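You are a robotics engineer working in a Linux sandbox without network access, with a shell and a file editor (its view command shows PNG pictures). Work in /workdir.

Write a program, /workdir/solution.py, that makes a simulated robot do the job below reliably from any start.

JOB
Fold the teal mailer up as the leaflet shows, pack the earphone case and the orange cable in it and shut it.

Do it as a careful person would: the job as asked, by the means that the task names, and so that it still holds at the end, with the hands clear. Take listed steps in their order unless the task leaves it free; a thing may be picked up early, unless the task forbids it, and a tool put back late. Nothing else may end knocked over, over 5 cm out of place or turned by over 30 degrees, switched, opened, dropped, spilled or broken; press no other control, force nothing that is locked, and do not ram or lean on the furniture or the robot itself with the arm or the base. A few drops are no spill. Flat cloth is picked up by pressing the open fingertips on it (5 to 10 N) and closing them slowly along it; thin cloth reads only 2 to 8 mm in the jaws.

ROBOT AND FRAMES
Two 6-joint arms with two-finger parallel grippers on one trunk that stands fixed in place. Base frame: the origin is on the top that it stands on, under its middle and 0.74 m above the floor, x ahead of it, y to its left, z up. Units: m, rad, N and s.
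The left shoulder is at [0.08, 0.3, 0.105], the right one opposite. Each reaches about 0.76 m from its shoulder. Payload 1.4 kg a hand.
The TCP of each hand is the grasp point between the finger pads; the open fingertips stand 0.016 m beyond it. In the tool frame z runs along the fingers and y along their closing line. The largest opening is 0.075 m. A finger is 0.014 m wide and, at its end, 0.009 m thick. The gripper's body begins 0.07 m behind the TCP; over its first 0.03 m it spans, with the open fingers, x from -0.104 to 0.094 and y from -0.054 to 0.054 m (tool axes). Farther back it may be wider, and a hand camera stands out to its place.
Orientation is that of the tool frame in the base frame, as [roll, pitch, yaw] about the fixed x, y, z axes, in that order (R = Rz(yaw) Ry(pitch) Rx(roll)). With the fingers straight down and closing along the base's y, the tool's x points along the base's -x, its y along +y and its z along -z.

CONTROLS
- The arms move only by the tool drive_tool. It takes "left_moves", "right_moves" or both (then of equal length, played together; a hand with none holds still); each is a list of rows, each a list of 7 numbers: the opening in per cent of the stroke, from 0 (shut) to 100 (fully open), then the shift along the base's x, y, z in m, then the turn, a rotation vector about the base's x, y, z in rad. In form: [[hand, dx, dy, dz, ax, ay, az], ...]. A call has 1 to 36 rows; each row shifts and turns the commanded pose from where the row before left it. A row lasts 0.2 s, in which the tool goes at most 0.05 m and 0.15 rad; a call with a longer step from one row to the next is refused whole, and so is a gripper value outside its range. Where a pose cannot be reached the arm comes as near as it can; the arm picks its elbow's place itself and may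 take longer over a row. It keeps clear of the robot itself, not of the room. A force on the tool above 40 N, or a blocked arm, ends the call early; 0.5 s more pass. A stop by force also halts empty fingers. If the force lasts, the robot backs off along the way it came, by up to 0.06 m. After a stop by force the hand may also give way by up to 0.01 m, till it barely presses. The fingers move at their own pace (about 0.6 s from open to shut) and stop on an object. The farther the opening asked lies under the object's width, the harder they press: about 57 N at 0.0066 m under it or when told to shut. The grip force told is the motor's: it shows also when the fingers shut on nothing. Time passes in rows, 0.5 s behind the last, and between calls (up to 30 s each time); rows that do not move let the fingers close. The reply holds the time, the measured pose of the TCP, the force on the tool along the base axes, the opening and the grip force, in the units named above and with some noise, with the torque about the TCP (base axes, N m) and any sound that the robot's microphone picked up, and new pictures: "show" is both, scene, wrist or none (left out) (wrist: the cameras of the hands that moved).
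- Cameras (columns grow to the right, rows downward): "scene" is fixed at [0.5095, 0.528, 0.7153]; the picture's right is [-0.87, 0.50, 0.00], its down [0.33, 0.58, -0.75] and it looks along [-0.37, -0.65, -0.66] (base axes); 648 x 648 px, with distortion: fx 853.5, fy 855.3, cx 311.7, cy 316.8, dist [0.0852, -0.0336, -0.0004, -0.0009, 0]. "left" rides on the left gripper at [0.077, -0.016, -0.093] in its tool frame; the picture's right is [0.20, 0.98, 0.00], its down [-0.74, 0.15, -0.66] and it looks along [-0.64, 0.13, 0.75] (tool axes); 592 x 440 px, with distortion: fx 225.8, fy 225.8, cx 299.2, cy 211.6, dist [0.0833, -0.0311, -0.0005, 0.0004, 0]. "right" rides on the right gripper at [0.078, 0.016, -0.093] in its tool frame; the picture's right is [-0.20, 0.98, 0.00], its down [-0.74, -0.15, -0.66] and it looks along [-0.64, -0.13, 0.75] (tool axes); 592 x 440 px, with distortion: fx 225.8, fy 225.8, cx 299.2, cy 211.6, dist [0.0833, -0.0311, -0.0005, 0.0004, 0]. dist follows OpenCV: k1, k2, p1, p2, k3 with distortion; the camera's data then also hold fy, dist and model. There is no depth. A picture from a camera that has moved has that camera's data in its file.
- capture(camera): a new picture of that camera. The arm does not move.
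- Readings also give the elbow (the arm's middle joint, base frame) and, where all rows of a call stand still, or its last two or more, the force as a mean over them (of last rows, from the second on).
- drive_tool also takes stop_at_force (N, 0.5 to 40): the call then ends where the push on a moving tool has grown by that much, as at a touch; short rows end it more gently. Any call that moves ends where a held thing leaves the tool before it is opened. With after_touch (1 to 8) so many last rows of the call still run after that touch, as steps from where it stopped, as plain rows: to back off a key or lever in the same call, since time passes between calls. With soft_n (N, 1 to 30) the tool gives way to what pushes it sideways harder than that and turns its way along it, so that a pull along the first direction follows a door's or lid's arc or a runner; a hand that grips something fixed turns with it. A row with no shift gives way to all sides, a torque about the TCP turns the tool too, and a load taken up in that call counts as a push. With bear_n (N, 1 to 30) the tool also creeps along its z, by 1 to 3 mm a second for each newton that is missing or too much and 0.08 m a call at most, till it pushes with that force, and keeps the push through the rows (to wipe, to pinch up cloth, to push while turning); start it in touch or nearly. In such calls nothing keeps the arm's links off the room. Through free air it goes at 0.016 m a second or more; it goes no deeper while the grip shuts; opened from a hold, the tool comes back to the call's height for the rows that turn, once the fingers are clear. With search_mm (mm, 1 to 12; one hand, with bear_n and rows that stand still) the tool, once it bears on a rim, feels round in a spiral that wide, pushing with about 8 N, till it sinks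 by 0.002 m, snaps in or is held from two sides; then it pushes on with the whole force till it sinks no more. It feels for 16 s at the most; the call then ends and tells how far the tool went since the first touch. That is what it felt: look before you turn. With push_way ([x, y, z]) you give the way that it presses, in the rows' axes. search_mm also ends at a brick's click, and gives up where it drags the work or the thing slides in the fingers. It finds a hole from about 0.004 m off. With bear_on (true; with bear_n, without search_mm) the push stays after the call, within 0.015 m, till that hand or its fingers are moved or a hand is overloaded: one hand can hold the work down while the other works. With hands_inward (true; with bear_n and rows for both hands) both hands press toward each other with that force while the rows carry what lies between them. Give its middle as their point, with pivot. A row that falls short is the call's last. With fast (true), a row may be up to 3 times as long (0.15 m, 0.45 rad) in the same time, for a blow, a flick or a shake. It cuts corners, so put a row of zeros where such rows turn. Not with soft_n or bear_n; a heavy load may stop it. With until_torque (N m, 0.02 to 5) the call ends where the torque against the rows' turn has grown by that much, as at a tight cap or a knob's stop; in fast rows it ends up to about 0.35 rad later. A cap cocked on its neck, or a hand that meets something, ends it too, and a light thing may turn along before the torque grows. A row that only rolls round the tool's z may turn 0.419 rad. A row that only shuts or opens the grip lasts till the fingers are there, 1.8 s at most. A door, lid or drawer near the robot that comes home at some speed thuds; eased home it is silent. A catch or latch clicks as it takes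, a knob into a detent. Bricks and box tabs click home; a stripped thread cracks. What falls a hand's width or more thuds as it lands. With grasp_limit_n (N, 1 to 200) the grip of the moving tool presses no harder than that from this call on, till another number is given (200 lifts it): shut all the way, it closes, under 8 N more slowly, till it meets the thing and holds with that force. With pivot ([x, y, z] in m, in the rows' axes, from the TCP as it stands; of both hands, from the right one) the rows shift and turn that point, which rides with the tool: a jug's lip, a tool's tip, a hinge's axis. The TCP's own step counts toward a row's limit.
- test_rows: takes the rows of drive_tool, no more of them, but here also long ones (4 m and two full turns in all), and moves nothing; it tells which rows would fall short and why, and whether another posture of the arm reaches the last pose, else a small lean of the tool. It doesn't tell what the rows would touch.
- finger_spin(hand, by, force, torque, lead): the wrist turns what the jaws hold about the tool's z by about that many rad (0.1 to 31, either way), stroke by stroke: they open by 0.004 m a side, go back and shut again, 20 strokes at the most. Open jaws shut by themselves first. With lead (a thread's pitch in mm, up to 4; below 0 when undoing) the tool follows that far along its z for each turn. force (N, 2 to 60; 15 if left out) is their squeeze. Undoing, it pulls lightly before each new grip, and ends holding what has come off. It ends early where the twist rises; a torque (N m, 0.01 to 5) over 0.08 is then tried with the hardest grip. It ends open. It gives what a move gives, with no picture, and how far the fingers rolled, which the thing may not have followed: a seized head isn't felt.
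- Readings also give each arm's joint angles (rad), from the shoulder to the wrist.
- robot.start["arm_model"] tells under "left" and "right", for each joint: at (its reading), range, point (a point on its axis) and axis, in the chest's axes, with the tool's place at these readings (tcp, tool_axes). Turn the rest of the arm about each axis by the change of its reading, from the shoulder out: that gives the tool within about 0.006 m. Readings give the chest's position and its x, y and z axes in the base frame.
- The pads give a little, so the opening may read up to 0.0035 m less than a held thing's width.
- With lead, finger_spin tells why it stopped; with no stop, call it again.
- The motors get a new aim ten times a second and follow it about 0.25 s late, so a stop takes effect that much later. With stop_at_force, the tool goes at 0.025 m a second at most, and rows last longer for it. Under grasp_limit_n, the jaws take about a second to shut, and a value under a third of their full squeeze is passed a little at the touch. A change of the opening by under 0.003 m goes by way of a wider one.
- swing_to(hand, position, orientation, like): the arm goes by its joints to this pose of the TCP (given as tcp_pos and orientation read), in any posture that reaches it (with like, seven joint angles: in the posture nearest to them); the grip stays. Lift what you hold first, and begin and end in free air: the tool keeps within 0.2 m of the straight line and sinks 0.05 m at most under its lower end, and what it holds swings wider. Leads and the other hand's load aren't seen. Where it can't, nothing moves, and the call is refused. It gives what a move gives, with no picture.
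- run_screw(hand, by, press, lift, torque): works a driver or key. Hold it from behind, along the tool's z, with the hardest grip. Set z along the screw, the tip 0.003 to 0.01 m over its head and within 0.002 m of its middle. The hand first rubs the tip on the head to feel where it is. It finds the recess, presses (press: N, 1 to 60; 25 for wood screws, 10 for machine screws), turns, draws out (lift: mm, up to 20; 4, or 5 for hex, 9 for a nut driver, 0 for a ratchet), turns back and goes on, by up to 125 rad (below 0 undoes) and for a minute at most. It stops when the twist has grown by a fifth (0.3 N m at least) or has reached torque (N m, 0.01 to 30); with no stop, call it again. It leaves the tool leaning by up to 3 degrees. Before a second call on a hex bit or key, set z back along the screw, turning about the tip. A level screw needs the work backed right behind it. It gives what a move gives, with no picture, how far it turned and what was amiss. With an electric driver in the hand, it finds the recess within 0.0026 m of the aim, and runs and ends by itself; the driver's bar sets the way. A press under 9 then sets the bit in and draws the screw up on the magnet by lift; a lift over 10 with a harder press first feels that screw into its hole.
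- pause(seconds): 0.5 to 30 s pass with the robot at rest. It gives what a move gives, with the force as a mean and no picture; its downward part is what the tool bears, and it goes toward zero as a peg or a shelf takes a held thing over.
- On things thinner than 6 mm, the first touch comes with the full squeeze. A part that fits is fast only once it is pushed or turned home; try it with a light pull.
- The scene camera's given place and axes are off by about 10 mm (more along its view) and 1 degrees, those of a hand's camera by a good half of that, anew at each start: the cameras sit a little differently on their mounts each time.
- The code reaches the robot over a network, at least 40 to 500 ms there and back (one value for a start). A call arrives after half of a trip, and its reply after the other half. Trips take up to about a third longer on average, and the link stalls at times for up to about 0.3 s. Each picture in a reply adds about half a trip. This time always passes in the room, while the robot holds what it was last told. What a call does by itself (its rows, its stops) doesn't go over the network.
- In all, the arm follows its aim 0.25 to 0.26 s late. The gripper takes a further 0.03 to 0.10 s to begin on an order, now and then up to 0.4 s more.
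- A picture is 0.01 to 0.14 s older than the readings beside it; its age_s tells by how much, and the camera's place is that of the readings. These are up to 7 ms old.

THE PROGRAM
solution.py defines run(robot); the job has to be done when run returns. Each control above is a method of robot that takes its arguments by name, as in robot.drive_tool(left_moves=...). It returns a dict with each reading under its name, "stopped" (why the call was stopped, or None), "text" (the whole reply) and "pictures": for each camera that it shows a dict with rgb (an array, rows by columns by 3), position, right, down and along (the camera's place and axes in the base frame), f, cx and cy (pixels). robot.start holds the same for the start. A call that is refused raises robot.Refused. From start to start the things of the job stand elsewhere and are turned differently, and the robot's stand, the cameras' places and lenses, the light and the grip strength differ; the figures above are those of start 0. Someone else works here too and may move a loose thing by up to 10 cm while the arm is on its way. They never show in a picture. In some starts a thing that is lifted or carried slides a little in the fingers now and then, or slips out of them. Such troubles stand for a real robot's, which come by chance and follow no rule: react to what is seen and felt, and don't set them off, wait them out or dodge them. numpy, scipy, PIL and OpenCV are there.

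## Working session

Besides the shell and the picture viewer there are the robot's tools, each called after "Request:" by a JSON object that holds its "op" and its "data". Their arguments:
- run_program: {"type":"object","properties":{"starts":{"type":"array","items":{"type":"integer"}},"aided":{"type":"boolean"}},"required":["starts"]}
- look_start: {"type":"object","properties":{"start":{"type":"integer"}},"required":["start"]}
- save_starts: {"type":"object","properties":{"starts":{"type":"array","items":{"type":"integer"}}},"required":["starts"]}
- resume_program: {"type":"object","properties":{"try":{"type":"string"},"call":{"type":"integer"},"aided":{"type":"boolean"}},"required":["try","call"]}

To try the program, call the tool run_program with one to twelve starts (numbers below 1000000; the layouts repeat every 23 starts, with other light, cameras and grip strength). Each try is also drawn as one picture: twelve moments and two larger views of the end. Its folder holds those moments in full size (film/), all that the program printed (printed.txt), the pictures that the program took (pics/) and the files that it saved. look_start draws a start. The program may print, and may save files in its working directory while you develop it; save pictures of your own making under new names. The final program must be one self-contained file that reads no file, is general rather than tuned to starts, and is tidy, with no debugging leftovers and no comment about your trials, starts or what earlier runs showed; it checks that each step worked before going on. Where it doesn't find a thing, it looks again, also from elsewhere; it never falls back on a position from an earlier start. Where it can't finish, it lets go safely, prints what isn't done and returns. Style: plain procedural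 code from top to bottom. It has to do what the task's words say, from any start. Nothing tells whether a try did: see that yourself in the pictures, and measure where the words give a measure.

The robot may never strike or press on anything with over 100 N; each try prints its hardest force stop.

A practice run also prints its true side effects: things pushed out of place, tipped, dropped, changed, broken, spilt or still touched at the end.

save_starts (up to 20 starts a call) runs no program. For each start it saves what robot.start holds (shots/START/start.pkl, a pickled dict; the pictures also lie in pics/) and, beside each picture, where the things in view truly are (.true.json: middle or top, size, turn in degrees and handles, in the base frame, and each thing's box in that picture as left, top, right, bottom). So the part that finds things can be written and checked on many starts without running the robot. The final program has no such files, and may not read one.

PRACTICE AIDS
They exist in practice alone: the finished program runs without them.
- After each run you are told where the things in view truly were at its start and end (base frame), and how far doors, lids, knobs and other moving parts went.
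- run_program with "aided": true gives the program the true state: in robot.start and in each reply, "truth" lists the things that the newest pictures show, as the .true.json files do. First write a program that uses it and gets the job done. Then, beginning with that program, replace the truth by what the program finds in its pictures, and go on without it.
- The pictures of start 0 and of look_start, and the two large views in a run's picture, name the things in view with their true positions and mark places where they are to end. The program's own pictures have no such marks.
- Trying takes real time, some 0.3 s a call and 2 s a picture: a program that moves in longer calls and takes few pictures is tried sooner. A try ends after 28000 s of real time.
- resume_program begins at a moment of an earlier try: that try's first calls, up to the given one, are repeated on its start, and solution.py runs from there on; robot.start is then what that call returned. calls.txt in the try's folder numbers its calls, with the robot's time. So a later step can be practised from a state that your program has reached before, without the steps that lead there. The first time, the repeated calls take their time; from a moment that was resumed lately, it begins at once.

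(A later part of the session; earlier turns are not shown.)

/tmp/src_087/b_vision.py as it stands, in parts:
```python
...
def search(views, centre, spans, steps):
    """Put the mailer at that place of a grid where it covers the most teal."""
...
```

View /workdir/runs/087_start30/film.png

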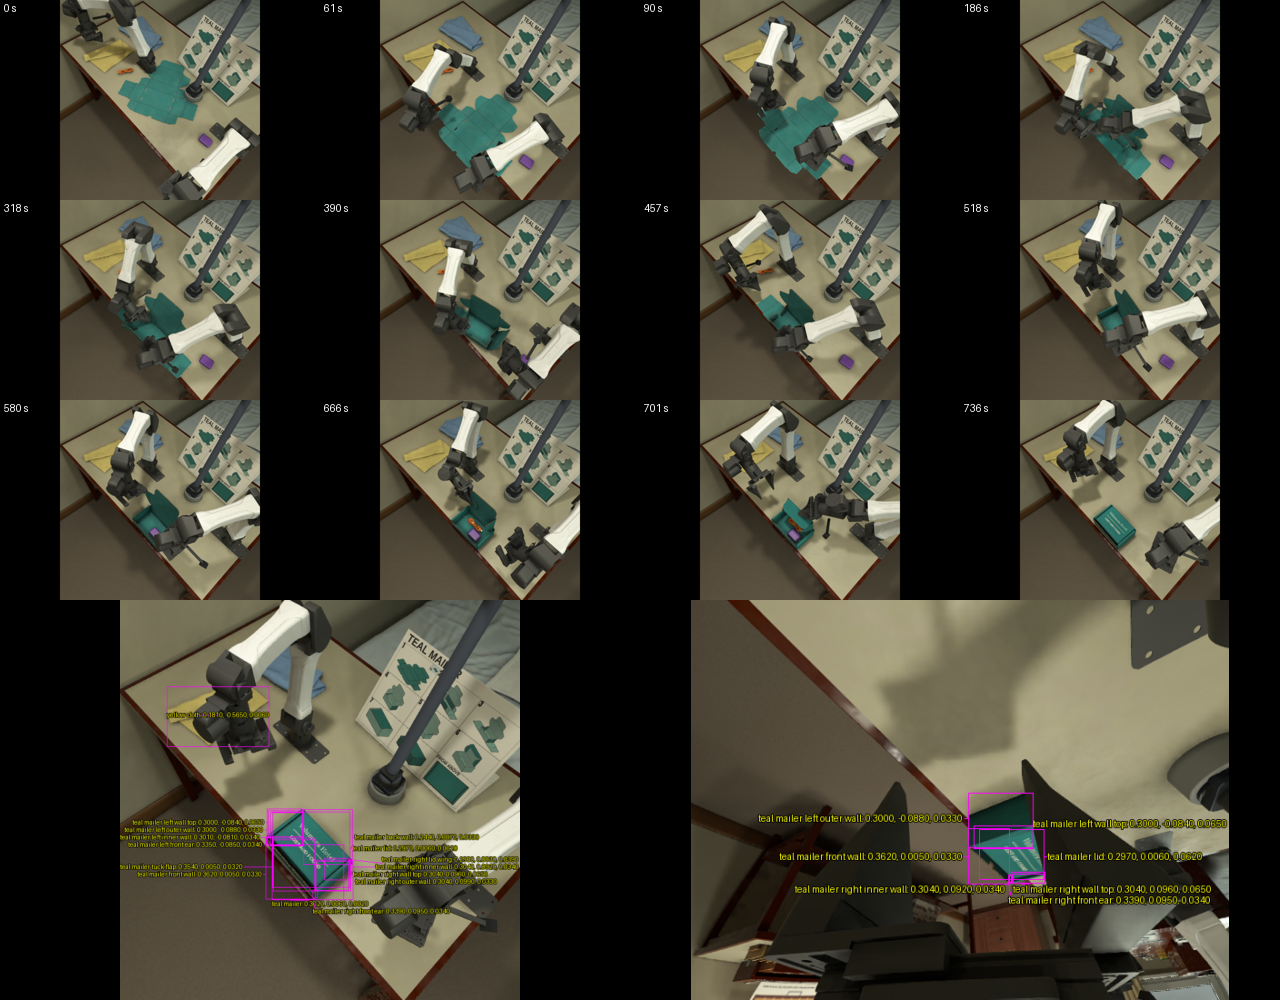

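```bash
cd /workdir; grep -h "STOP" runs/087_start30/printed.txt | head -3; grep -A1 -h "held thing" runs/087*/printed.txt | grep '^\[' | awk '{print $2}' | sort | uniq -c | paste -sd' '; grep -h "run:8" runs/087*/printed.txt | cut -c1-80; python3 - <<'E'
import glob,re,numpy as np
for d in sorted(glob.glob('/workdir/runs/087*')):
    o={}
    for l in open(d+'/printed.txt'):
        m=re.search(r"SPOT (\w+) \w+ .*\('(.*)', (-?\d+)",l)
        if m and (not o.get(m[1]) or np.abs(np.subtract(eval(m[2]),o[m[1]][-1])).max()>6): o.setdefault(m[1],[]).append(eval(m[2]))
    print(d[-2:],o)
E
grep -h "held thing" runs/087_start30/calls.txt | head -2 | cut -c1-600; grep -B3 -A3 "held thing" runs/087_start30/printed.txt | tail -8 | cut -c1-100
```

```text
   STOP stopped in row 3 (left hand): the held thing left the tool; the commanded pose is now the measured one
      1 fold_wing:15       1 latch_side:10       3 release_wing:4       5 shut_lid:10       2 take_corner:7       1 take_corner:9
[405] run:8 l(-30,285,134) e(1,2,-6) w75 r(-43,-295,140) e(2,2,0) w75 |   
[416] run:8 l(-53,288,134) e(0,1,-6) w75 r(-50,-290,139) e(3,2,-1) w75 |   
[420] run:8 l(-27,281,137) e(-1,-2,-3) w75 r(-56,-292,141) e(1,4,1) w75 | 301,9,
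[449] run:8 l(-53,286,128) e(-1,4,-12) w75 r(-35,-296,139) e(-1,2,-1) w75 |   
[543] run:8 l(-44,287,131) e(-1,3,-9) w75 r(-48,-293,140) e(1,3,0) w75 | 306,6,1
[402] run:8 l(-78,296,131) e(-2,1,-9) w75 r(-36,-282,141) e(2,3,1) w75 |   
[418] run:8 l(-46,286,138) e(2,1,-2) w75 r(-53,-294,140) e(3,1,0) w75 |   
[424] run:8 l(-42,287,134) e(2,1,-6) w75 r(-38,-289,140) e(2,4,0) w75 | 301,3,0 
23 {'earphone': [(196, 182, 10), (234, 295, 10)]}
24 {'earphone': [(195, 361, 10), (315, 36, 13)], 'orange': [(180, -243, 9), (278, -9, 12)]}
26 {'earphone': [(151, 197, 10), (236, 292, 10), (319, 31, 13)], 'orange': [(199, -422, 9), (282, -11, 12)]}
27 {'earphone': [(152, 193, 10), (234, 290, 10), (299, 26, 13)], 'orange': [(243, -420, 9), (267, -22, 16)]}
30 {'earphone': [(156, 226, 10), (232, 295, 10), (319, 33, 13)], 'orange': [(183, -384, 9), (280, -1, 12)]}
32 {'earphone': [(117, 186, 10), (89, 134, 10), (231, 293, 10)]}
35 {'earphone': [(193, 229, 10), (234, 291, 10), (224, 318, 10), (318, 32, 13)], 'orange': [(257, -406, 9), (281, -14, 12)]}
38 {'earphone': [(214, 338, 10), (317, 30, 13)], 'orange': [(255, -265, 9), (283, -20, 12)]}
39 {'earphone': [(159, 219, 10), (230, 294, 10), (315, 34, 13)], 'orange': [(234, -434, 9), (279, -8, 12)]}
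43 {'earphone': [(163, 196, 10), (215, 222, 10), (228, 291, 10), (317, 30, 13)], 'orange': [(188, -409, 9), (278, -10, 12)]}
[416] insist:4 l(-53,4,163) e(1,0,2) w61 | 312,3,1  T=93
[417] insist:4 l(-53,4,161) e(1,-1,4) w61 | 312,2,1  
[418] take_corner:7 l(-46,5,166) e(-1,-1,4) w42 | 311,2,1  T=95
   STOP stopped in row 3 (left hand): the held thing left the tool; the commanded pose is now the me
[420] release_wing:4 r(-34,-159,139) e(-3,1,0) w55 | 311,2,0  L=10 T=105 Wr=104
[421] take_corner:9 l(-43,4,154) e(4,-1,-2) w40 r(7,-167,151) e(-1,2,1) w75 | 311,2,0  T=115
[425] LOOK take_corner:10 311,2,0 B=87 Cl=85 Cr=84 EFr=90 F=86 Il=94 Ir=95 L=11 Ol=90 Or=90 T=115 Wl
```

```bash
cd /workdir; ls; wc -l src/*.py; cat src/a_core.py
```

```text
__pycache__
dev
pics
runs
shots
solution.py
src
start0
  330 src/a_core.py
  274 src/b_vision.py
   91 src/c_find.py
  563 src/d_steps.py
  227 src/e_close.py
   54 src/y_run.py
 1539 total
"""Fold the teal mailer, pack the earphone case and the orange cable in it, and shut it.

Units are mm, degrees and N; only joint angles are in rad. A side s is 1 for the left and
-1 for the right. The mailer's frame has its origin under the middle of the bottom panel,
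u toward the front wall, v to the left and z up. Poses are written for the left hand and
mirrored for the right one.
"""
from contextlib import suppress

import cv2
import numpy as np
from scipy.spatial.transform import Rotation

NAME = {1: 'left', -1: 'right', 0: 'scene'}
JOINTS = [0, 1, 3, 4, 5, 6]                      # the six joints among the seven readings
STIFFNESS = np.array([80, 80, 80, 10, 10, 10.])  # of the joints, N m per rad
TIP = 18                                         # from the TCP to the shut fingertips
OPEN = 75
DOWN = np.diag([-1., 1., -1.])
X, Y, Z = np.eye(3)
S = {}                                           # all that is known of the robot and the work


class Trouble(Exception):
    """A step did not work out."""


def require(condition, otherwise):
    if not condition:
        raise Trouble(otherwise)


# ---------------------------------------------------------------- geometry

def turn(axis, degrees):
    return Rotation.from_rotvec(np.radians(degrees) * np.asarray(axis, float)).as_matrix()


def frame(rotation, origin):
    out = np.eye(4)
    out[:3, :3], out[:3, 3] = rotation, origin
    return out


def carried(frames, points):
    """The points as moved by one 4x4 frame, or each by its own."""
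    return np.einsum('...ij,...j->...i', frames[..., :3, :3], points) + frames[..., :3, 3]


def turn_between(a, b):
    return Rotation.from_matrix(b[:3, :3] @ a[:3, :3].T).as_rotvec()


def linkage(points, axes, parents, angles, root=np.eye(4)):
    """The frames of hinged parts at these angles (rad), and the twist of each hinge."""
    frames = np.tile(np.eye(4), (len(axes), 1, 1))
    frames[:, :3, :3] = Rotation.from_rotvec(axes * angles[:, None]).as_matrix()
    frames[:, :3, 3] = points - carried(frames, points)
    for i, parent in enumerate(parents):
        frames[i] = (frames[parent] if parent >= 0 else root) @ frames[i]
    axes = np.einsum('kij,kj->ki', frames[:, :3, :3], axes)
    return frames, np.c_[np.cross(carried(frames, points), axes), axes]


# ---------------------------------------------------------------- the mailer's blank

def cut_blank():
    """(name, side) -> (parent, hinge point, hinge axis, outline) of each panel, lying flat."""
    def oblong(u0, u1, v0, v1):
        return [(u0, v0), (u1, v0), (u1, v1), (u0, v1)]

    def both_sides(half):
        return half + [(u, -v) for u, v in half[::-1] if v]

    panels = {
        ('bottom', 0): (None, (0, 0), Z, oblong(-56.5, 56.5, -93.3, 93.3)),
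        ('front', 0): (('bottom', 0), (56.5, 0), -Y,
                       both_sides([(56.5, 90), (118.7, 90), (118.7, 11), (111, 8), (108, 0)])),
        ('back', 0): (('bottom', 0), (-56.5, 0), Y, oblong(-119.2, -56.5, -90, 90)),
        ('lid', 0): (('back', 0), (-119.2, 0), Y, oblong(-229.1, -119.2, -82, 82)),
        ('tuck', 0): (('lid', 0), (-229.1, 0), Y,
                      both_sides([(-229.1, 77), (-268, 76), (-280, 71), (-285, 58)]))}
    ear = [(58.5, 90), (116, 90), (114.5, 118), (101, 142), (62.5, 142), (58.5, 138)]
    wing = [(-121, 82), (-124, 95), (-131, 108), (-146, 123), (-168, 135), (-203, 135), (-222, 82)]
    for s in (1, -1):
        for name, parent, hinge, outline in (
                ('front ear', ('front', 0), 90, ear),
                ('back ear', ('back', 0), 90, [(-u, v) for u, v in ear]),
                ('outer', ('bottom', 0), 93.3, oblong(-57, 57, 93.3, 156.3)),
                ('top', ('outer', s), 156.3, oblong(-53.5, 53.5, 156.3, 163.2)),
                ('inner', ('top', s), 163.2, [(-53, 163.2), (53, 163.2), (50, 224), (-50, 224)]),
                ('wing', ('lid', 0), 82, wing)):
            panels[name, s] = (parent, (0, s * hinge), s * X, [(u, s * v) for u, v in outline])
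    return panels


CARD = 3.0
PANELS = cut_blank()
KEYS = list(PANELS)
PARENTS = [KEYS.index(p[0]) if p[0] else -1 for p in PANELS.values()]
HINGE_POINTS = np.array([(*p[1], CARD / 2) for p in PANELS.values()])
HINGE_AXES = np.array([p[2] for p in PANELS.values()])


def index(name, s=1):
    return KEYS.index((name, 0) if (name, 0) in PANELS else (name.replace('_', ' '), s))


def mailer_frame(place):
    return frame(turn(Z, place[2]), (place[0], place[1], 0))


def folded(angles, place=(0, 0, 0)):
    return linkage(HINGE_POINTS, HINGE_AXES, PARENTS, np.radians(angles), mailer_frame(place))


def on(panel, u, v, off=0, **angles):
    """Where the blank's point (u, v), off outside the panel, lies once the creases stand at
    these angles; and the way that folds the panel further."""
    all_angles = np.zeros(len(KEYS))
    for name, angle in angles.items():
        all_angles[index(name)] = angle
    part = folded(all_angles)[0][index(panel)]
    return carried(part, np.array([u, v, -off], float)), part[:3, 2]


# ---------------------------------------------------------------- the arms

def begin(robot):
    S.clear()
    hand = [2.5] * 6 + [3, 3, 5, 0.6, 0.6, 0.6]  # how far its joints and its camera's mount may be off
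    S.update(robot=robot, reply=robot.start, arm={}, sent={}, goal={}, posture={}, clicks=0, latched=set(),
             place=np.array([250., 0, 0]), angles=np.zeros(len(KEYS)), errors={s: np.zeros(12) for s in NAME},
             certainty=np.diag(np.array(hand + hand + [1] * 6 + [10, 10, 20, 1, 1, 1]) ** -2.))
    chest = np.array(robot.start['chest position'])
    for s in (1, -1):
        model = robot.start['arm_model'][NAME[s]]
        axes = np.array(model['axis'])[JOINTS]
        tool = Rotation.from_matrix(np.array(model['tool_axes']).T).as_matrix()
        S['arm'][s] = dict(at=np.array(model['at'])[JOINTS], limits=np.array(model['range'])[JOINTS],
                           points=1000 * (np.array(model['point'])[JOINTS] + chest),
                           axes=axes / np.linalg.norm(axes, axis=1)[:, None],
                           tips=frame(tool, 1000 * (model['tcp'] + chest) + TIP * tool[:, 2]))
        S['sent'][s] = read_tcp(s)
        take_stock(s)


def call(control, **arguments):
    try:
        S['reply'] = getattr(S['robot'], control)(**arguments)
    except S['robot'].Refused as refusal:
        S['sent'] = {s: read_tcp(s) for s in (1, -1)}
        raise Trouble(f'the robot refused: {refusal}') from None
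    S['clicks'] += (S['reply'].get('heard') or '').count('click')


def forward(s, q):
    """The frame of the fingertips at joint angles q, the joints' twists and the links' frames."""
    arm = S['arm'][s]
    links, twists = linkage(arm['points'], arm['axes'], range(-1, 5), q - arm['at'])
    return links[-1] @ arm['tips'], twists, links


def inverse(s, pose, q):
    """Joint angles near q that reach the pose; at a joint's limit the place goes before the turn."""
    low, high = (S['arm'][s]['limits'] + [0.02, -0.02]).T + joint_errors(s)
    for _ in range(40):
        tips, twists, _ = forward(s, q)
        miss = np.r_[pose[:3, 3] - tips[:3, 3], 40 * turn_between(tips, pose)]
        slopes = np.c_[twists[:, :3] + np.cross(twists[:, 3:], tips[:3, 3]), 40 * twists[:, 3:]]
        for _ in range(2):
            step = np.linalg.solve(slopes @ slopes.T + np.eye(6), slopes @ miss)
            slopes[((q <= low) & (step < 0)) | ((q >= high) & (step > 0))] = 0
        q = np.clip(q + step * min(1, 0.3 / (np.abs(step).max() + 1e-9)), low, high)
        if np.abs(step).max() < 5e-4:
            break
    return q


def joint_errors(s):
    """By how much the joints truly stand beyond their readings, as the cameras have shown."""
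    return np.radians(S['errors'][s][:6])


def read_joints(s):
    return np.array(S['reply'][NAME[s] + '_joint angles'])[JOINTS]


def read_tcp(s):
    return frame(Rotation.from_euler('xyz', S['reply'][NAME[s] + '_orientation']).as_matrix(),
                 1000 * np.array(S['reply'][NAME[s] + '_tcp_pos']))


def read_width(s):
    return 1000 * S['reply'][NAME[s] + '_gripper_width']


def fingertips(s):
    return forward(s, read_joints(s) + joint_errors(s))[0]


def take_stock(s):
    """Make the hand's goal the pose in which it stands."""
    S['posture'][s] = read_joints(s) + joint_errors(s)
    S['goal'][s] = (fingertips(s), min(OPEN, read_width(s)), np.zeros(3))


def command(s, q, force):
    """The TCP pose to ask for so that the soft joints stand at q while the fingertips push."""
    tips, twists, _ = forward(s, q)
    torque = twists @ np.r_[force, np.cross(tips[:3, 3], force)] / 1000
    asked = np.clip(q + torque / STIFFNESS - joint_errors(s), *(S['arm'][s]['limits'] + [0.015, -0.015]).T)
    return forward(s, asked)[0] @ frame(np.eye(3), -TIP * Z)


def blend(a, b, share):
    rotation = Rotation.from_rotvec(share * turn_between(a, b)).as_matrix() @ a[:3, :3]
    return frame(rotation, a[:3, 3] + share * (b[:3, 3] - a[:3, 3]))


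def plan(steps, speed):
    """One entry a row: side -> (TCP pose to ask for, opening)."""
    path = []
    for step in steps:
        hands = [s for s in (1, -1) if s in step]
        rows = step.get('rows', 1)
        for s in hands:
            (a, _, push_a), (b, _, push_b) = S['goal'][s], step[s]
            way = np.linalg.norm(b[:3, 3] - a[:3, 3] + 2.5 * (push_b - push_a))
            rows = max(rows, way / step.get('speed', speed), np.linalg.norm(turn_between(a, b)) / 0.13)
        rows = int(np.ceil(rows))
        for share in np.arange(1, rows + 1) / rows:
            path.append({})
            for s in hands:
                (a, _, push_a), (b, width, push_b) = S['goal'][s], step[s]
                S['posture'][s] = inverse(s, blend(a, b, share), S['posture'][s])
                path[-1][s] = command(s, S['posture'][s], push_a + share * (push_b - push_a)), width
        S['goal'].update({s: step[s] for s in hands})
    return path


def send(path, hands, options):
    """Drive as much of the path as fits into one call; returns the entry that each row serves."""
    rows, serves = {s: [] for s in hands}, []
    for i, entry in enumerate(path):
        shift = {s: np.r_[(entry[s][0][:3, 3] - S['sent'][s][:3, 3]) / 1000,
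                          turn_between(S['sent'][s], entry[s][0])] for s in hands}
        longest = 0.048 if i else 0.02
        n = 1 + int(max(max(np.linalg.norm(d[:3]) / longest, np.linalg.norm(d[3:]) / 0.148)
                        for d in shift.values()))
        if len(serves) + n > 36:
            break
        serves += [i] * n
        for s in hands:
            rows[s] += [[float(entry[s][1]) / OPEN * 100, *map(float, shift[s] / n)]] * n
            S['sent'][s] = entry[s][0]
    require(serves, 'a hand is far from where it should be')
    call('drive_tool', **{NAME[s] + '_moves': rows[s] for s in hands}, **options)
    return serves


def move(*steps, speed=40, **options):
    """Lead the hands through the steps, at most speed mm a row.

    A step maps sides to goals, and may give its own 'speed' or a least number of 'rows'."""
    entry = {s: (S['sent'][s], S['goal'][s][1]) for s in (1, -1)}
    hands = [s for s in (1, -1) if any(s in step for step in steps)]
    path = [entry := entry | row for row in plan(steps, speed)]
    setbacks = 0
    while path:
        serves = send(path, hands, options)
        stopped = S['reply']['stopped']
        short = [line for line in S['reply']['text'].split('\n') if 'out of reach' in line]
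        if not stopped and not short:
            path = path[serves[-1] + 1:]
            continue
        hands = [1, -1] if stopped else hands
        S['sent'].update({s: read_tcp(s) for s in hands})
        why = stopped or short[0]
        setbacks += 3 if stopped and 'held thing' not in stopped else 1
        if setbacks > 5:
            for s in hands:
                take_stock(s)
            raise Trouble(why)
        row = int(''.join(c for c in why.split('row ')[1].split()[0] if c.isdigit()))
        path = path[serves[min(row, len(serves)) - 1] + (not stopped):]


def insist(*steps, until=lambda: False):
    """Take the steps one by one, asking each time for what the soft joints have given way."""
    lags = {s: np.zeros(6) for s in (1, -1)}
    for step in steps:
        move({s: (frame(Rotation.from_rotvec(lags[s][3:]).as_matrix() @ pose[:3, :3], pose[:3, 3] + lags[s][:3]), *rest)
              for s, (pose, *rest) in step.items()}, speed=10)
        for s, (pose, _, _) in step.items():
            miss = np.r_[pose[:3, 3] - fingertips(s)[:3, 3], turn_between(fingertips(s), pose)]
            lags[s] = np.clip(lags[s] + 0.7 * miss, *np.outer([-1, 1], [25, 25, 25, 0.2, 0.2, 0.2]))
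        if until():
            break


def wait(seconds):
    call('pause', seconds=seconds)


def lean(toward, tilt, yaw):
    """Fingers down at this yaw, then tilted so that the wrist goes toward that compass angle."""
    return turn(turn(Z, toward) @ Y, tilt) @ turn(Z, yaw) @ DOWN


def goal(s, point, rotation, width=0):
    """A step that puts the fingertips at a point of the base frame."""
    return {s: (frame(rotation, point), width, np.zeros(3))}


def at(s, point, rotation, width=0, pad=0, push=(0, 0, 0)):
    """A step in the mailer's frame: the spot pad aside from the middle between the fingertips
    goes to the point and pushes there."""
    mirror, mailer = np.diag([1, s, 1, 1]), mailer_frame(S['place'])
    pose = frame(rotation, np.asarray(point) - pad * rotation[:, 1])
    force = (mailer @ mirror)[:3, :3] @ push
    return {s: (mailer @ mirror @ pose @ mirror, float(np.clip(width, 0, OPEN)), force)}


def slow(step, speed):
    return step | {'speed': speed}


def lasting(step, rows):
    return step | {'rows': rows}
```

```bash
cd /workdir; sed -n 1,420p src/d_steps.py
```

```text
# ---------------------------------------------------------------- poses and moves that the steps share

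def both(pose, *args):
    return pose(1, *args) | pose(-1, *args)


def watch(s):
    return at(s, (20, 165, 125), lean(90, 15, -90), OPEN)


def aside(s):
    return goal(s, (260, 290 * s, 140), lean(90 * s, 5, -70 * s), OPEN)


def ready(s, width=0):
    return at(s, (0, 200, 100), lean(90, 45, -50), width)


def along_wall(s, point, tilt, pitch, gap, width=None, push=(0, 0, 0)):
    """Jaws across a side wall; the inner pad's tip goes to the point while they are gap apart."""
    return at(s, point, turn(X, -tilt) @ turn(Y, pitch) @ DOWN, gap if width is None else width, -gap / 2, push)


def sideways(s, point, width, pad=0, roll=0, tilt=61, toward=90, push=(0, 0, 0)):
    """The hand comes from the side with its jaws along u."""
    return at(s, point, turn(Y, roll) @ lean(toward, tilt, toward - 180), width, pad, push)


def spring(stiffness, degrees, arm):
    """The force that holds a crease of this stiffness (N m per rad) at an angle, at this arm."""
    return 1000 * stiffness * np.radians(0.46 * degrees + 5) * np.clip(degrees / 20, 0, 1) / arm


def press_down(pose, force, above=25):
    """Hold the card to the table; pose(z, force) gives the hand."""
    move(pose(above), slow(pose(2), 8), slow(pose(2, force), 8))


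def push_home(s, step):
    """Push ever harder, until the fingertips have come to the step's goal."""
    pose, width, push = step[s]
    for share in (0.4, 0.7, 1, 1.3, 1.6):
        move(step | {s: (pose, width, share * push)}, speed=12)
        if (pose[:3, 3] - fingertips(s)[:3, 3]) @ push < 2 * np.linalg.norm(push):
            break


def shutting(pose):
    """Steps that shut the jaws gently; pose(width) gives the hand."""
    return [lasting(pose(34), 2)] + [pose(width) for width in (27, 21, 16, 11, 7, 4, 0, 0)]


def carry(target, hands, parts=5):
    """Slide the mailer to a new place; hands() gives the poses that hold it."""
    start, steps = S['place'], []
    for share in np.arange(1, parts + 1) / parts:
        S['place'] = start + share * (np.array(target) - start)
        steps.append(hands())
    move(*steps, speed=10)


def in_mailer(point):
    return carried(np.linalg.inv(mailer_frame(S['place'])), point)


def front_grip(s, width=0, z=22, v=None, u=57.5, force=0, against=0):
    return at(s, (u, S['hold'] if v is None else v, z), lean(82, 37, -90), width, push=(-against, 0, -force))


def grip_front(s):
    """Take the front wall in the jaws and see where the mailer has come to lie."""
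    S['hold'] = 45
    move(front_grip(s, OPEN, 95, 90), front_grip(s, OPEN, 85), slow(front_grip(s, OPEN), 20),
         *shutting(lambda width: front_grip(s, width)))
    look(front=86)
    u, v, z = in_mailer(fingertips(s)[:3, 3])
    require(read_width(s) > 1.2 and abs(u - 60) < 12 and z < 40, 'the front wall is not in the jaws')
    S['hold'] = s * v


def release_front(s):
    move(slow(front_grip(s), 12), *[front_grip(s, width) for width in (8, 15, 22, 30)],
         front_grip(s, 30, 90), front_grip(s, 30, 100, 130, 40))


def withdraw():
    """Let go, draw the hands back along their fingers and bring them aside."""
    def back(s, far, up):
        pose = poses[s]
        return goal(s, pose[:3, 3] - far * pose[:3, 2] + up * Z, pose[:3, :3], min(OPEN, widths[s] + 25))

    def outward(s):
        u, v, z = in_mailer(fingertips(s)[:3, 3])
        return at(s, (np.clip(u, -60, 40), max(s * v, 210), max(z, 110)), lean(90, 40, -60), min(OPEN, widths[s] + 25))

    for s in (1, -1):
        take_stock(s)
    poses, widths = {s: fingertips(s) for s in (1, -1)}, {s: read_width(s) for s in (1, -1)}
    busy = [s for s in (1, -1) if np.abs(in_mailer(poses[s][:3, 3])[1]) < 240 or poses[s][2, 3] < 60]
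    for s in busy:
        with suppress(Trouble):
            move(lasting(back(s, 0, 0), 4), back(s, 40, 3), back(s, 65, 25), speed=15, grasp_limit_n=200)
    for s in busy:
        with suppress(Trouble):
            move(outward(s), speed=25)
    move(both(aside), speed=25)


# ---------------------------------------------------------------- getting ready

def calibrate(postures, views):
    """Learn the errors of the joints and cameras from views of the flat blank."""
    for posture in postures:
        move(posture)
        views = views + take(1, -1)
    known = {key: S[key] for key in ('errors', 'certainty')}
    S['angles'] = np.zeros(len(KEYS))
    search(views[:3], S['place'], (15, 15, 6), (15, 15, 6))
    if fit(views, np.zeros(len(KEYS)), (45, 35, 25, 18, 12, 8, 5, 4, 4), learn=True) < 0.8:
        S.update(known)
        raise Trouble('the views of the flat mailer do not agree')
    S['edge'] = table_edge(views)
    S['views'] = views
    for s in (1, -1):
        take_stock(s)


def find_blank():
    S['place'] = np.array([250., 0, 0])
    move(both(lambda s: at(s, (0, 290, 150), lean(90, 5, -80), OPEN)))
    views = take(1, -1, 0)
    search(views, (220, -40, 0), (120, 220, 56), (20, 20, 8))
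    found = S['place']
    S['place'] = np.array([max(found[0], 250), np.clip(found[1], -130, 100), 0])
    postures = [both(lambda s: at(s, (0, 160, 110), lean(90, 10, -70), OPEN)),
                both(lambda s: at(s, (10, 150, 90), lean(90, 35, -40), OPEN)),
                both(lambda s: at(s, (-10, 110, 100), DOWN, OPEN))]
    S['place'] = found
    calibrate(postures, views)


def peer(s, width=OPEN):
    """A pose from which the hand's camera sees into the box."""
    return at(s, (4, 25, 90), lean(90, 0, -90), width)


def find(thing):
    """Where the thing lies; the hands look round for it if need be."""
    def far(x, y):
        return [both(lambda s: goal(s, (x, s * y, 140), lean(90 * s, 5, -70 * s), OPEN))]

    tour = [far(260, 290), far(260, 420), far(300, 500), far(270, 220)]
    if len(S['latched']) == 2:
        tour.append([watch(1), peer(1)])
    while (seen := spot(thing, S['views'])) is None or seen[3] < 0.4:
        require(tour, f'the {thing} is not in sight')
        move(*tour.pop(0))
        S['views'] = take(1, -1, 0)
    return seen


def reachable(s, steps):
    """Whether the hand can take these poses without meeting its limits or the robot."""
    rows, q, last = [], S['posture'][s], S['sent'][s]
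    for step in steps:
        pose = step[s][0]
        q = inverse(s, pose, q)
        tips, asked = forward(s, q)[0], command(s, q, np.zeros(3))
        if np.linalg.norm(tips[:3, 3] - pose[:3, 3]) > 2 or np.linalg.norm(turn_between(tips, pose)) > 0.05:
            return False
        rows.append([100., *map(float, (asked[:3, 3] - last[:3, 3]) / 1000), *map(float, turn_between(last, asked))])
        last = asked
    return 'every row is in reach' in S['robot'].test_rows(**{NAME[s] + '_moves': rows})['text']


def over(s, place, rotation, z, width=OPEN):
    """The hand at height z over a thing, on a way in that leans half as much as the fingers."""
    way = Z - rotation[:, 2]
    return goal(s, np.r_[place[:2], 10] + (z - 10) * way / way[2], rotation, width)


def choose_grip(s, seen, grips):
    """The first of the grips, at the least tilt, that the hand can take with room to spare. A grip
    is (the hand's turn against the thing's length, the yaw that the hand should be near)."""
    to_base = S['arm'][s]['points'][0, :2] - seen[:2]
    nearer = seen[:2] + 14 * to_base / np.linalg.norm(to_base)
    for against, near in grips:
        yaw = (seen[2] + against - near + 90) % 180 - 90 + near
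        for rotation in (lean(yaw, tilt, yaw) for tilt in (0, 12, 25, 38)):
            if reachable(s, [over(s, seen, rotation, z) for z in (70, 35, 4)] + [over(s, nearer, rotation, 2)]):
                return against, rotation
    raise Trouble('no grip is in reach')


def pick_up(thing, s, grips):
    """Take the thing with hand s; returns where it lay, the grip's turn and the hand's rotation."""
    seen = find(thing)
    for _ in range(4):
        against, rotation = choose_grip(s, seen, grips)
        move(over(s, seen, rotation, 70))
        last, S['views'] = seen, take(s)
        seen = find(thing)
        if np.hypot(*(seen - last)[:2]) < 6 and abs((seen[2] - last[2] + 90) % 180 - 90) < 8:
            break
    else:
        raise Trouble(f'the {thing} does not lie still')
    move(over(s, seen, rotation, 30), slow(over(s, seen, rotation, 4), 10))
    move(lasting(over(s, seen, rotation, 4, 0), 5), grasp_limit_n=30)
    move(over(s, seen, rotation, 70, 0), speed=20)
    check_hold(thing, s)
    return seen, against, rotation


def holds(thing, s):
    return read_width(s) > 0.35 * SIZES[thing][1]


def check_hold(thing, s):
    require(holds(thing, s), f'the {thing} is not in the hand')


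def put_down(s, place, rotation):
    move(over(s, place, rotation, 70, 0), over(s, place, rotation, 20, 0), slow(over(s, place, rotation, 3, 0), 8), speed=30)
    move(lasting(over(s, place, rotation, 3), 4), slow(over(s, place, rotation, 70), 20), grasp_limit_n=200)


def park_case():
    """Set the case down where the mailer does not pass and the left hand can take it later."""
    def parked(x, y, yaw, _):
        return y < 0 or (x > 190 and y > 275 and abs(yaw % 180 - 90) < 30)

    if parked(*find('earphone case')):
        return
    _, against, rotation = pick_up('earphone case', 1, [(0, -60), (90, 0)])
    heading = np.degrees(np.arctan2(-rotation[1, 0], -rotation[0, 0]))
    put_down(1, (232, 295), turn(Z, against - 80 - heading) @ rotation)
    S['views'] = take(1)
    require(parked(*find('earphone case')), "the earphone case lies in the mailer's way")


def drag(target):
    """Take the flat blank by the rims of its front ears and slide it."""
    def beside(v, z):
        return both(lambda s: at(s, (82, v, z), DOWN))

    for _ in range(4):
        last = S['place']
        move(beside(168, 70))
        look()
        if np.abs(S['place'] - last).max() < 10:
            break
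    move(beside(168, 25), slow(beside(168, -4), 8), slow(beside(132, -4), 10))
    carry(target, lambda: beside(132, -4))
    move(beside(170, -4), beside(170, 60), speed=20)
    move(both(lambda s: at(s, (0, 170, 110), lean(90, 10, -80), OPEN)))
    look()


def bring_to_edge():
    """Lay the blank so that its front wall sticks out over the table's edge."""
    target = np.array([S['edge'] - 22, 32, 0])
    for _ in range(4):
        if (np.abs(S['place'] - target) < (7, 12, 3)).all():
            return
        drag(target)
    raise Trouble("the mailer does not come to the table's edge")


def calibrate_at_edge():
    bring_to_edge()
    calibrate([both(lambda s: at(s, (-40, 110, 110), DOWN, OPEN)),
               both(lambda s: along_wall(s, (0, 110, 70), 30, 22, 50)),
               both(lambda s: at(s, (-30, 200, 70), lean(90, 50, -30), OPEN)),
               both(lambda s: at(s, (0, 150, 60), lean(90, 37, -90), OPEN)),
               both(ready, OPEN)], S['views'][-3:])
    move(both(watch))


# ---------------------------------------------------------------- the front and back walls

def raise_back():
    """Tip the blank on the table's edge, slip a finger under the lid's wing and swing the lid over."""
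    def lever(z):
        return at(1, (104, 60, z), lean(150, 15, -30))

    def anchor(u, v):
        return lambda z, force=0: at(1, (u, v, z), lean(88, 54, 0), push=(0, 0, -force))

    def finger(point, tilt, roll, push=(0, 0, 0), toward=90):
        return at(-1, point, lean(toward, tilt, toward - 90 + roll), OPEN, 37, push)

    def lift(degrees, arm, v, tilt, roll, off, stiffness=0.5, toward=90):
        point, way = on('back', -56.5 - arm, v, off, back=degrees)
        return finger(point, tilt, roll, way * spring(stiffness, degrees, arm), toward)

    middle, side = anchor(8, 60), anchor(14, 112)
    bring_to_edge()
    move(lever(70) | ready(-1, OPEN), lever(25) | finger((-90, 165, 70), 30, 0),
         finger((-160, 155, 35), 62, 10), finger((-168, 155, 12), 66, 10))
    move(lever(-19), speed=6)
    move(finger((-170, 105, 12), 66, 10), speed=15)
    move(slow(lever(25), 8), middle(45))
    press_down(middle, 25)
    move(lift(20, 112, 98, 66, 20, 4), lift(40, 110, 95, 66, 38, 1), lift(62, 108, 92, 66, 55, -2),
         lift(85, 105, 90, 66, 68, -5), lift(105, 102, 88, 66, 75, -8), lift(85, 105, 90, 66, 68, -5, 0.3),
         lift(62, 108, 90, 66, 55, -2, 0), lift(50, 108, 88, 66, 48, 2, 0), speed=15)
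    move(slow(middle(4), 15), middle(16), side(16))
    press_down(side, 25, 16)
    move(lift(62, 108, 84, 66, 55, -2, 0.2), lift(85, 105, 80, 66, 68, -5), lift(105, 102, 74, 66, 75, -8),
         lift(122, 100, 70, 64, 78, -9), lift(138, 98, 70, 60, 80, -10), lift(152, 98, 70, 56, 80, -10), speed=15)
    move(lift(122, 100, 72, 64, 78, -5, 0.2), lift(100, 102, 76, 66, 75, -2, 0), lift(85, 105, 80, 66, 68, 3, 0),
         lift(76, 108, 95, 66, 65, 10, 0, 92), lift(76, 108, 170, 66, 65, 10, 0, 95), speed=12)
    move(finger((-20, 210, 100), 40, 30, toward=92), slow(side(4), 15), side(30), both(ready), both(watch))
    look(back=72)
    require(angle('back') > 55, 'the back wall has not come up')


def raise_front():
    def anchor(z, force=0):
        return at(1, (-15, -15, z), lean(92, 30, -90), push=(0, 0, -force))

    def fold(degrees, toward, tilt, arm, off, stiffness=0.45):
        point, way = on('front', 56.5 + arm, 35, off, front=degrees)
        return at(-1, point, lean(toward, tilt, 0), push=way * spring(stiffness, degrees, arm))

    move(at(-1, (100, 150, 70), lean(100, 35, 0)) | at(1, (30, 100, 40), lean(92, 42, -45)),
         at(1, (10, 40, 30), lean(92, 33, -82)), at(-1, (138, 50, 20), lean(88, 62, 0)) | anchor(25))
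    press_down(anchor, 22)
    move(at(-1, (136, 35, -28), lean(88, 62, 0)), at(-1, (110, 35, -28), lean(74, 64, 0)), speed=20)
    move(fold(0, 74, 64, 54, 20), fold(30, 75, 64, 52, 12), fold(60, 75, 62, 50, 8), fold(90, 72, 58, 50, 8),
         fold(115, 72, 54, 48, 8), fold(135, 75, 50, 48, 7), fold(155, 77, 48, 50, 6, 0.5), speed=12)
    push_home(-1, fold(164, 77, 48, 50, 4, 0.8))
    wait(10)
    move(fold(135, 80, 47, 48, 9, 0), fold(110, 80, 47, 48, 11, 0), fold(85, 80, 47, 48, 13, 0),
         fold(80, 80, 47, 95, 13, 0), speed=15)
    move(slow(anchor(4), 15), anchor(40), at(1, (0, 60, 85), lean(90, 34, -85)),
         at(1, (0, 150, 95), lean(90, 45, -50)) | at(-1, (20, 200, 100), lean(95, 45, -30)), both(watch))
    look(front=90, front_ear=-20)
    require(angle('front') > 78, 'the front wall has not come up')


def set_back():
    """Bend the back wall far over by itself, so that it stays upright."""
    def anchor(z, force=0, v=122):
        return at(1, (-2, v, z), lean(90, 54, 0), push=(0, 0, -force))

    def fold(degrees, toward, tilt, off, stiffness=0.45):
        point, way = on('back', -104.5, 60, off, back=degrees)
        return at(-1, point, lean(toward, tilt, -90), push=way * spring(stiffness, degrees, 48))

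    move(both(ready), anchor(70, v=150) | at(-1, (-85, 200, 70), lean(125, 58, -70)),
         anchor(25) | at(-1, (-98, 165, 42), lean(148, 62, -90)))
    press_down(anchor, 24)
    move(at(-1, (-98, 60, 42), lean(150, 62, -90)), speed=25)
    move(fold(72, 150, 62, 8, 0), fold(90, 145, 56, 8, 0.1), fold(108, 140, 48, 8, 0.2), fold(125, 135, 38, 7, 0.3),
         fold(140, 130, 30, 6), fold(155, 125, 25, 5, 0.55), fold(172, 122, 22, 5, 0.6), speed=12)
    wait(10)
    move(fold(135, 130, 32, 7, 0), fold(110, 140, 48, 9, 0), fold(85, 145, 56, 11, 0),
         at(-1, (-88, 60, 46), lean(145, 58, -90)), speed=15)
    move(at(-1, (-88, 170, 48), lean(140, 58, -90)), at(-1, (-40, 210, 100), lean(100, 45, -50)), speed=25)
    move(slow(anchor(4), 15), anchor(30), both(ready), both(watch))
    look(back=95, back_ear=-35, lid=0, front=72)
    require(angle('back') > 84, 'the back wall does not stand upright')


def nudge_back(s):
    """Push the back wall upright again, while the other hand holds the front wall."""
    def fold(degrees, toward, tilt, off, force=0):
        point, way = on('back', -104.5, 60, off, back=degrees)
        return at(s, point, lean(toward, tilt, -90), push=force * way) | front_grip(-s, against=0.7 * force)

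    move(ready(s), at(s, (-85, 200, 70), lean(125, 58, -70)), at(s, (-98, 165, 42), lean(148, 62, -90)))
    move(at(s, (-98, 60, 42), lean(150, 62, -90)), slow(fold(80, 150, 60, 8), 12), slow(fold(91, 146, 56, 7, 3), 10), speed=25)
    wait(3)
    move(fold(85, 146, 56, 11), at(s, (-88, 60, 46), lean(145, 58, -90)), speed=15)
    move(at(s, (-88, 170, 48), lean(140, 58, -90)), at(s, (-40, 210, 100), lean(100, 45, -50)), speed=25)


# ---------------------------------------------------------------- the ears

def fold_back_ear(s):
    def fold(degrees, off=8, stiffness=0.08, back=86):
        point, way = on('back ear', -72.5, 128, off, back=back, back_ear=degrees)
        return at(s, point, lean(90, 55, -10), push=way * spring(stiffness, degrees, 38))

    move(at(s, (-30, 200, 70), lean(90, 50, -30)), at(s, (-106, 175, 24), lean(90, 55, -10)),
         at(s, (-106, 124, 18), lean(90, 55, -10)))
    move(fold(-35, 14), fold(-10, 12), fold(25, 11), fold(60), fold(90), fold(115), fold(138), speed=12)
    push_home(s, fold(164, 2, 0.1, 80))
    wait(8)
    move(fold(140, 8, 0), fold(115, 8, 0), fold(90, 14, 0), at(s, (-20, 160, 50), lean(90, 55, -10)), speed=20)


def fold_front_ear(s):
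    def finger(point, push=(0, 0, 0)):
        return at(s, point, lean(90, 39, -90), push=push)

    def fold(degrees, off=9, stiffness=0.07):
        point, way = on('front ear', 78.5, 130, off, front=89, front_ear=degrees)
        return finger(point, way * spring(stiffness, degrees, 40))

    move(at(s, (10, 165, 90), lean(90, 48, -50)), finger((50, 150, 90)), finger((100, 130, 85)), finger((100, 127, 22)))
    move(fold(-10, 12), fold(25), fold(60), fold(90), fold(115), fold(135), speed=12)
    push_home(s, fold(150, 7))
    wait(7)
    move(fold(135, 9, 0), fold(115, 9, 0), fold(90, 14, 0), finger((15, 130, 40)), speed=20)
    move(finger((15, 160, 100)))


def fold_ears(s):
    """Fold in the ears of one side that still stand out, while the other hand holds the front wall."""
    ears = [ear for ear in ('back_ear', 'front_ear') if angle(ear, s) < 80]
    grip_front(-s)
    move(ready(s))
    if 'back_ear' in ears:
        fold_back_ear(s)
    if 'front_ear' in ears:
        fold_front_ear(s)
```

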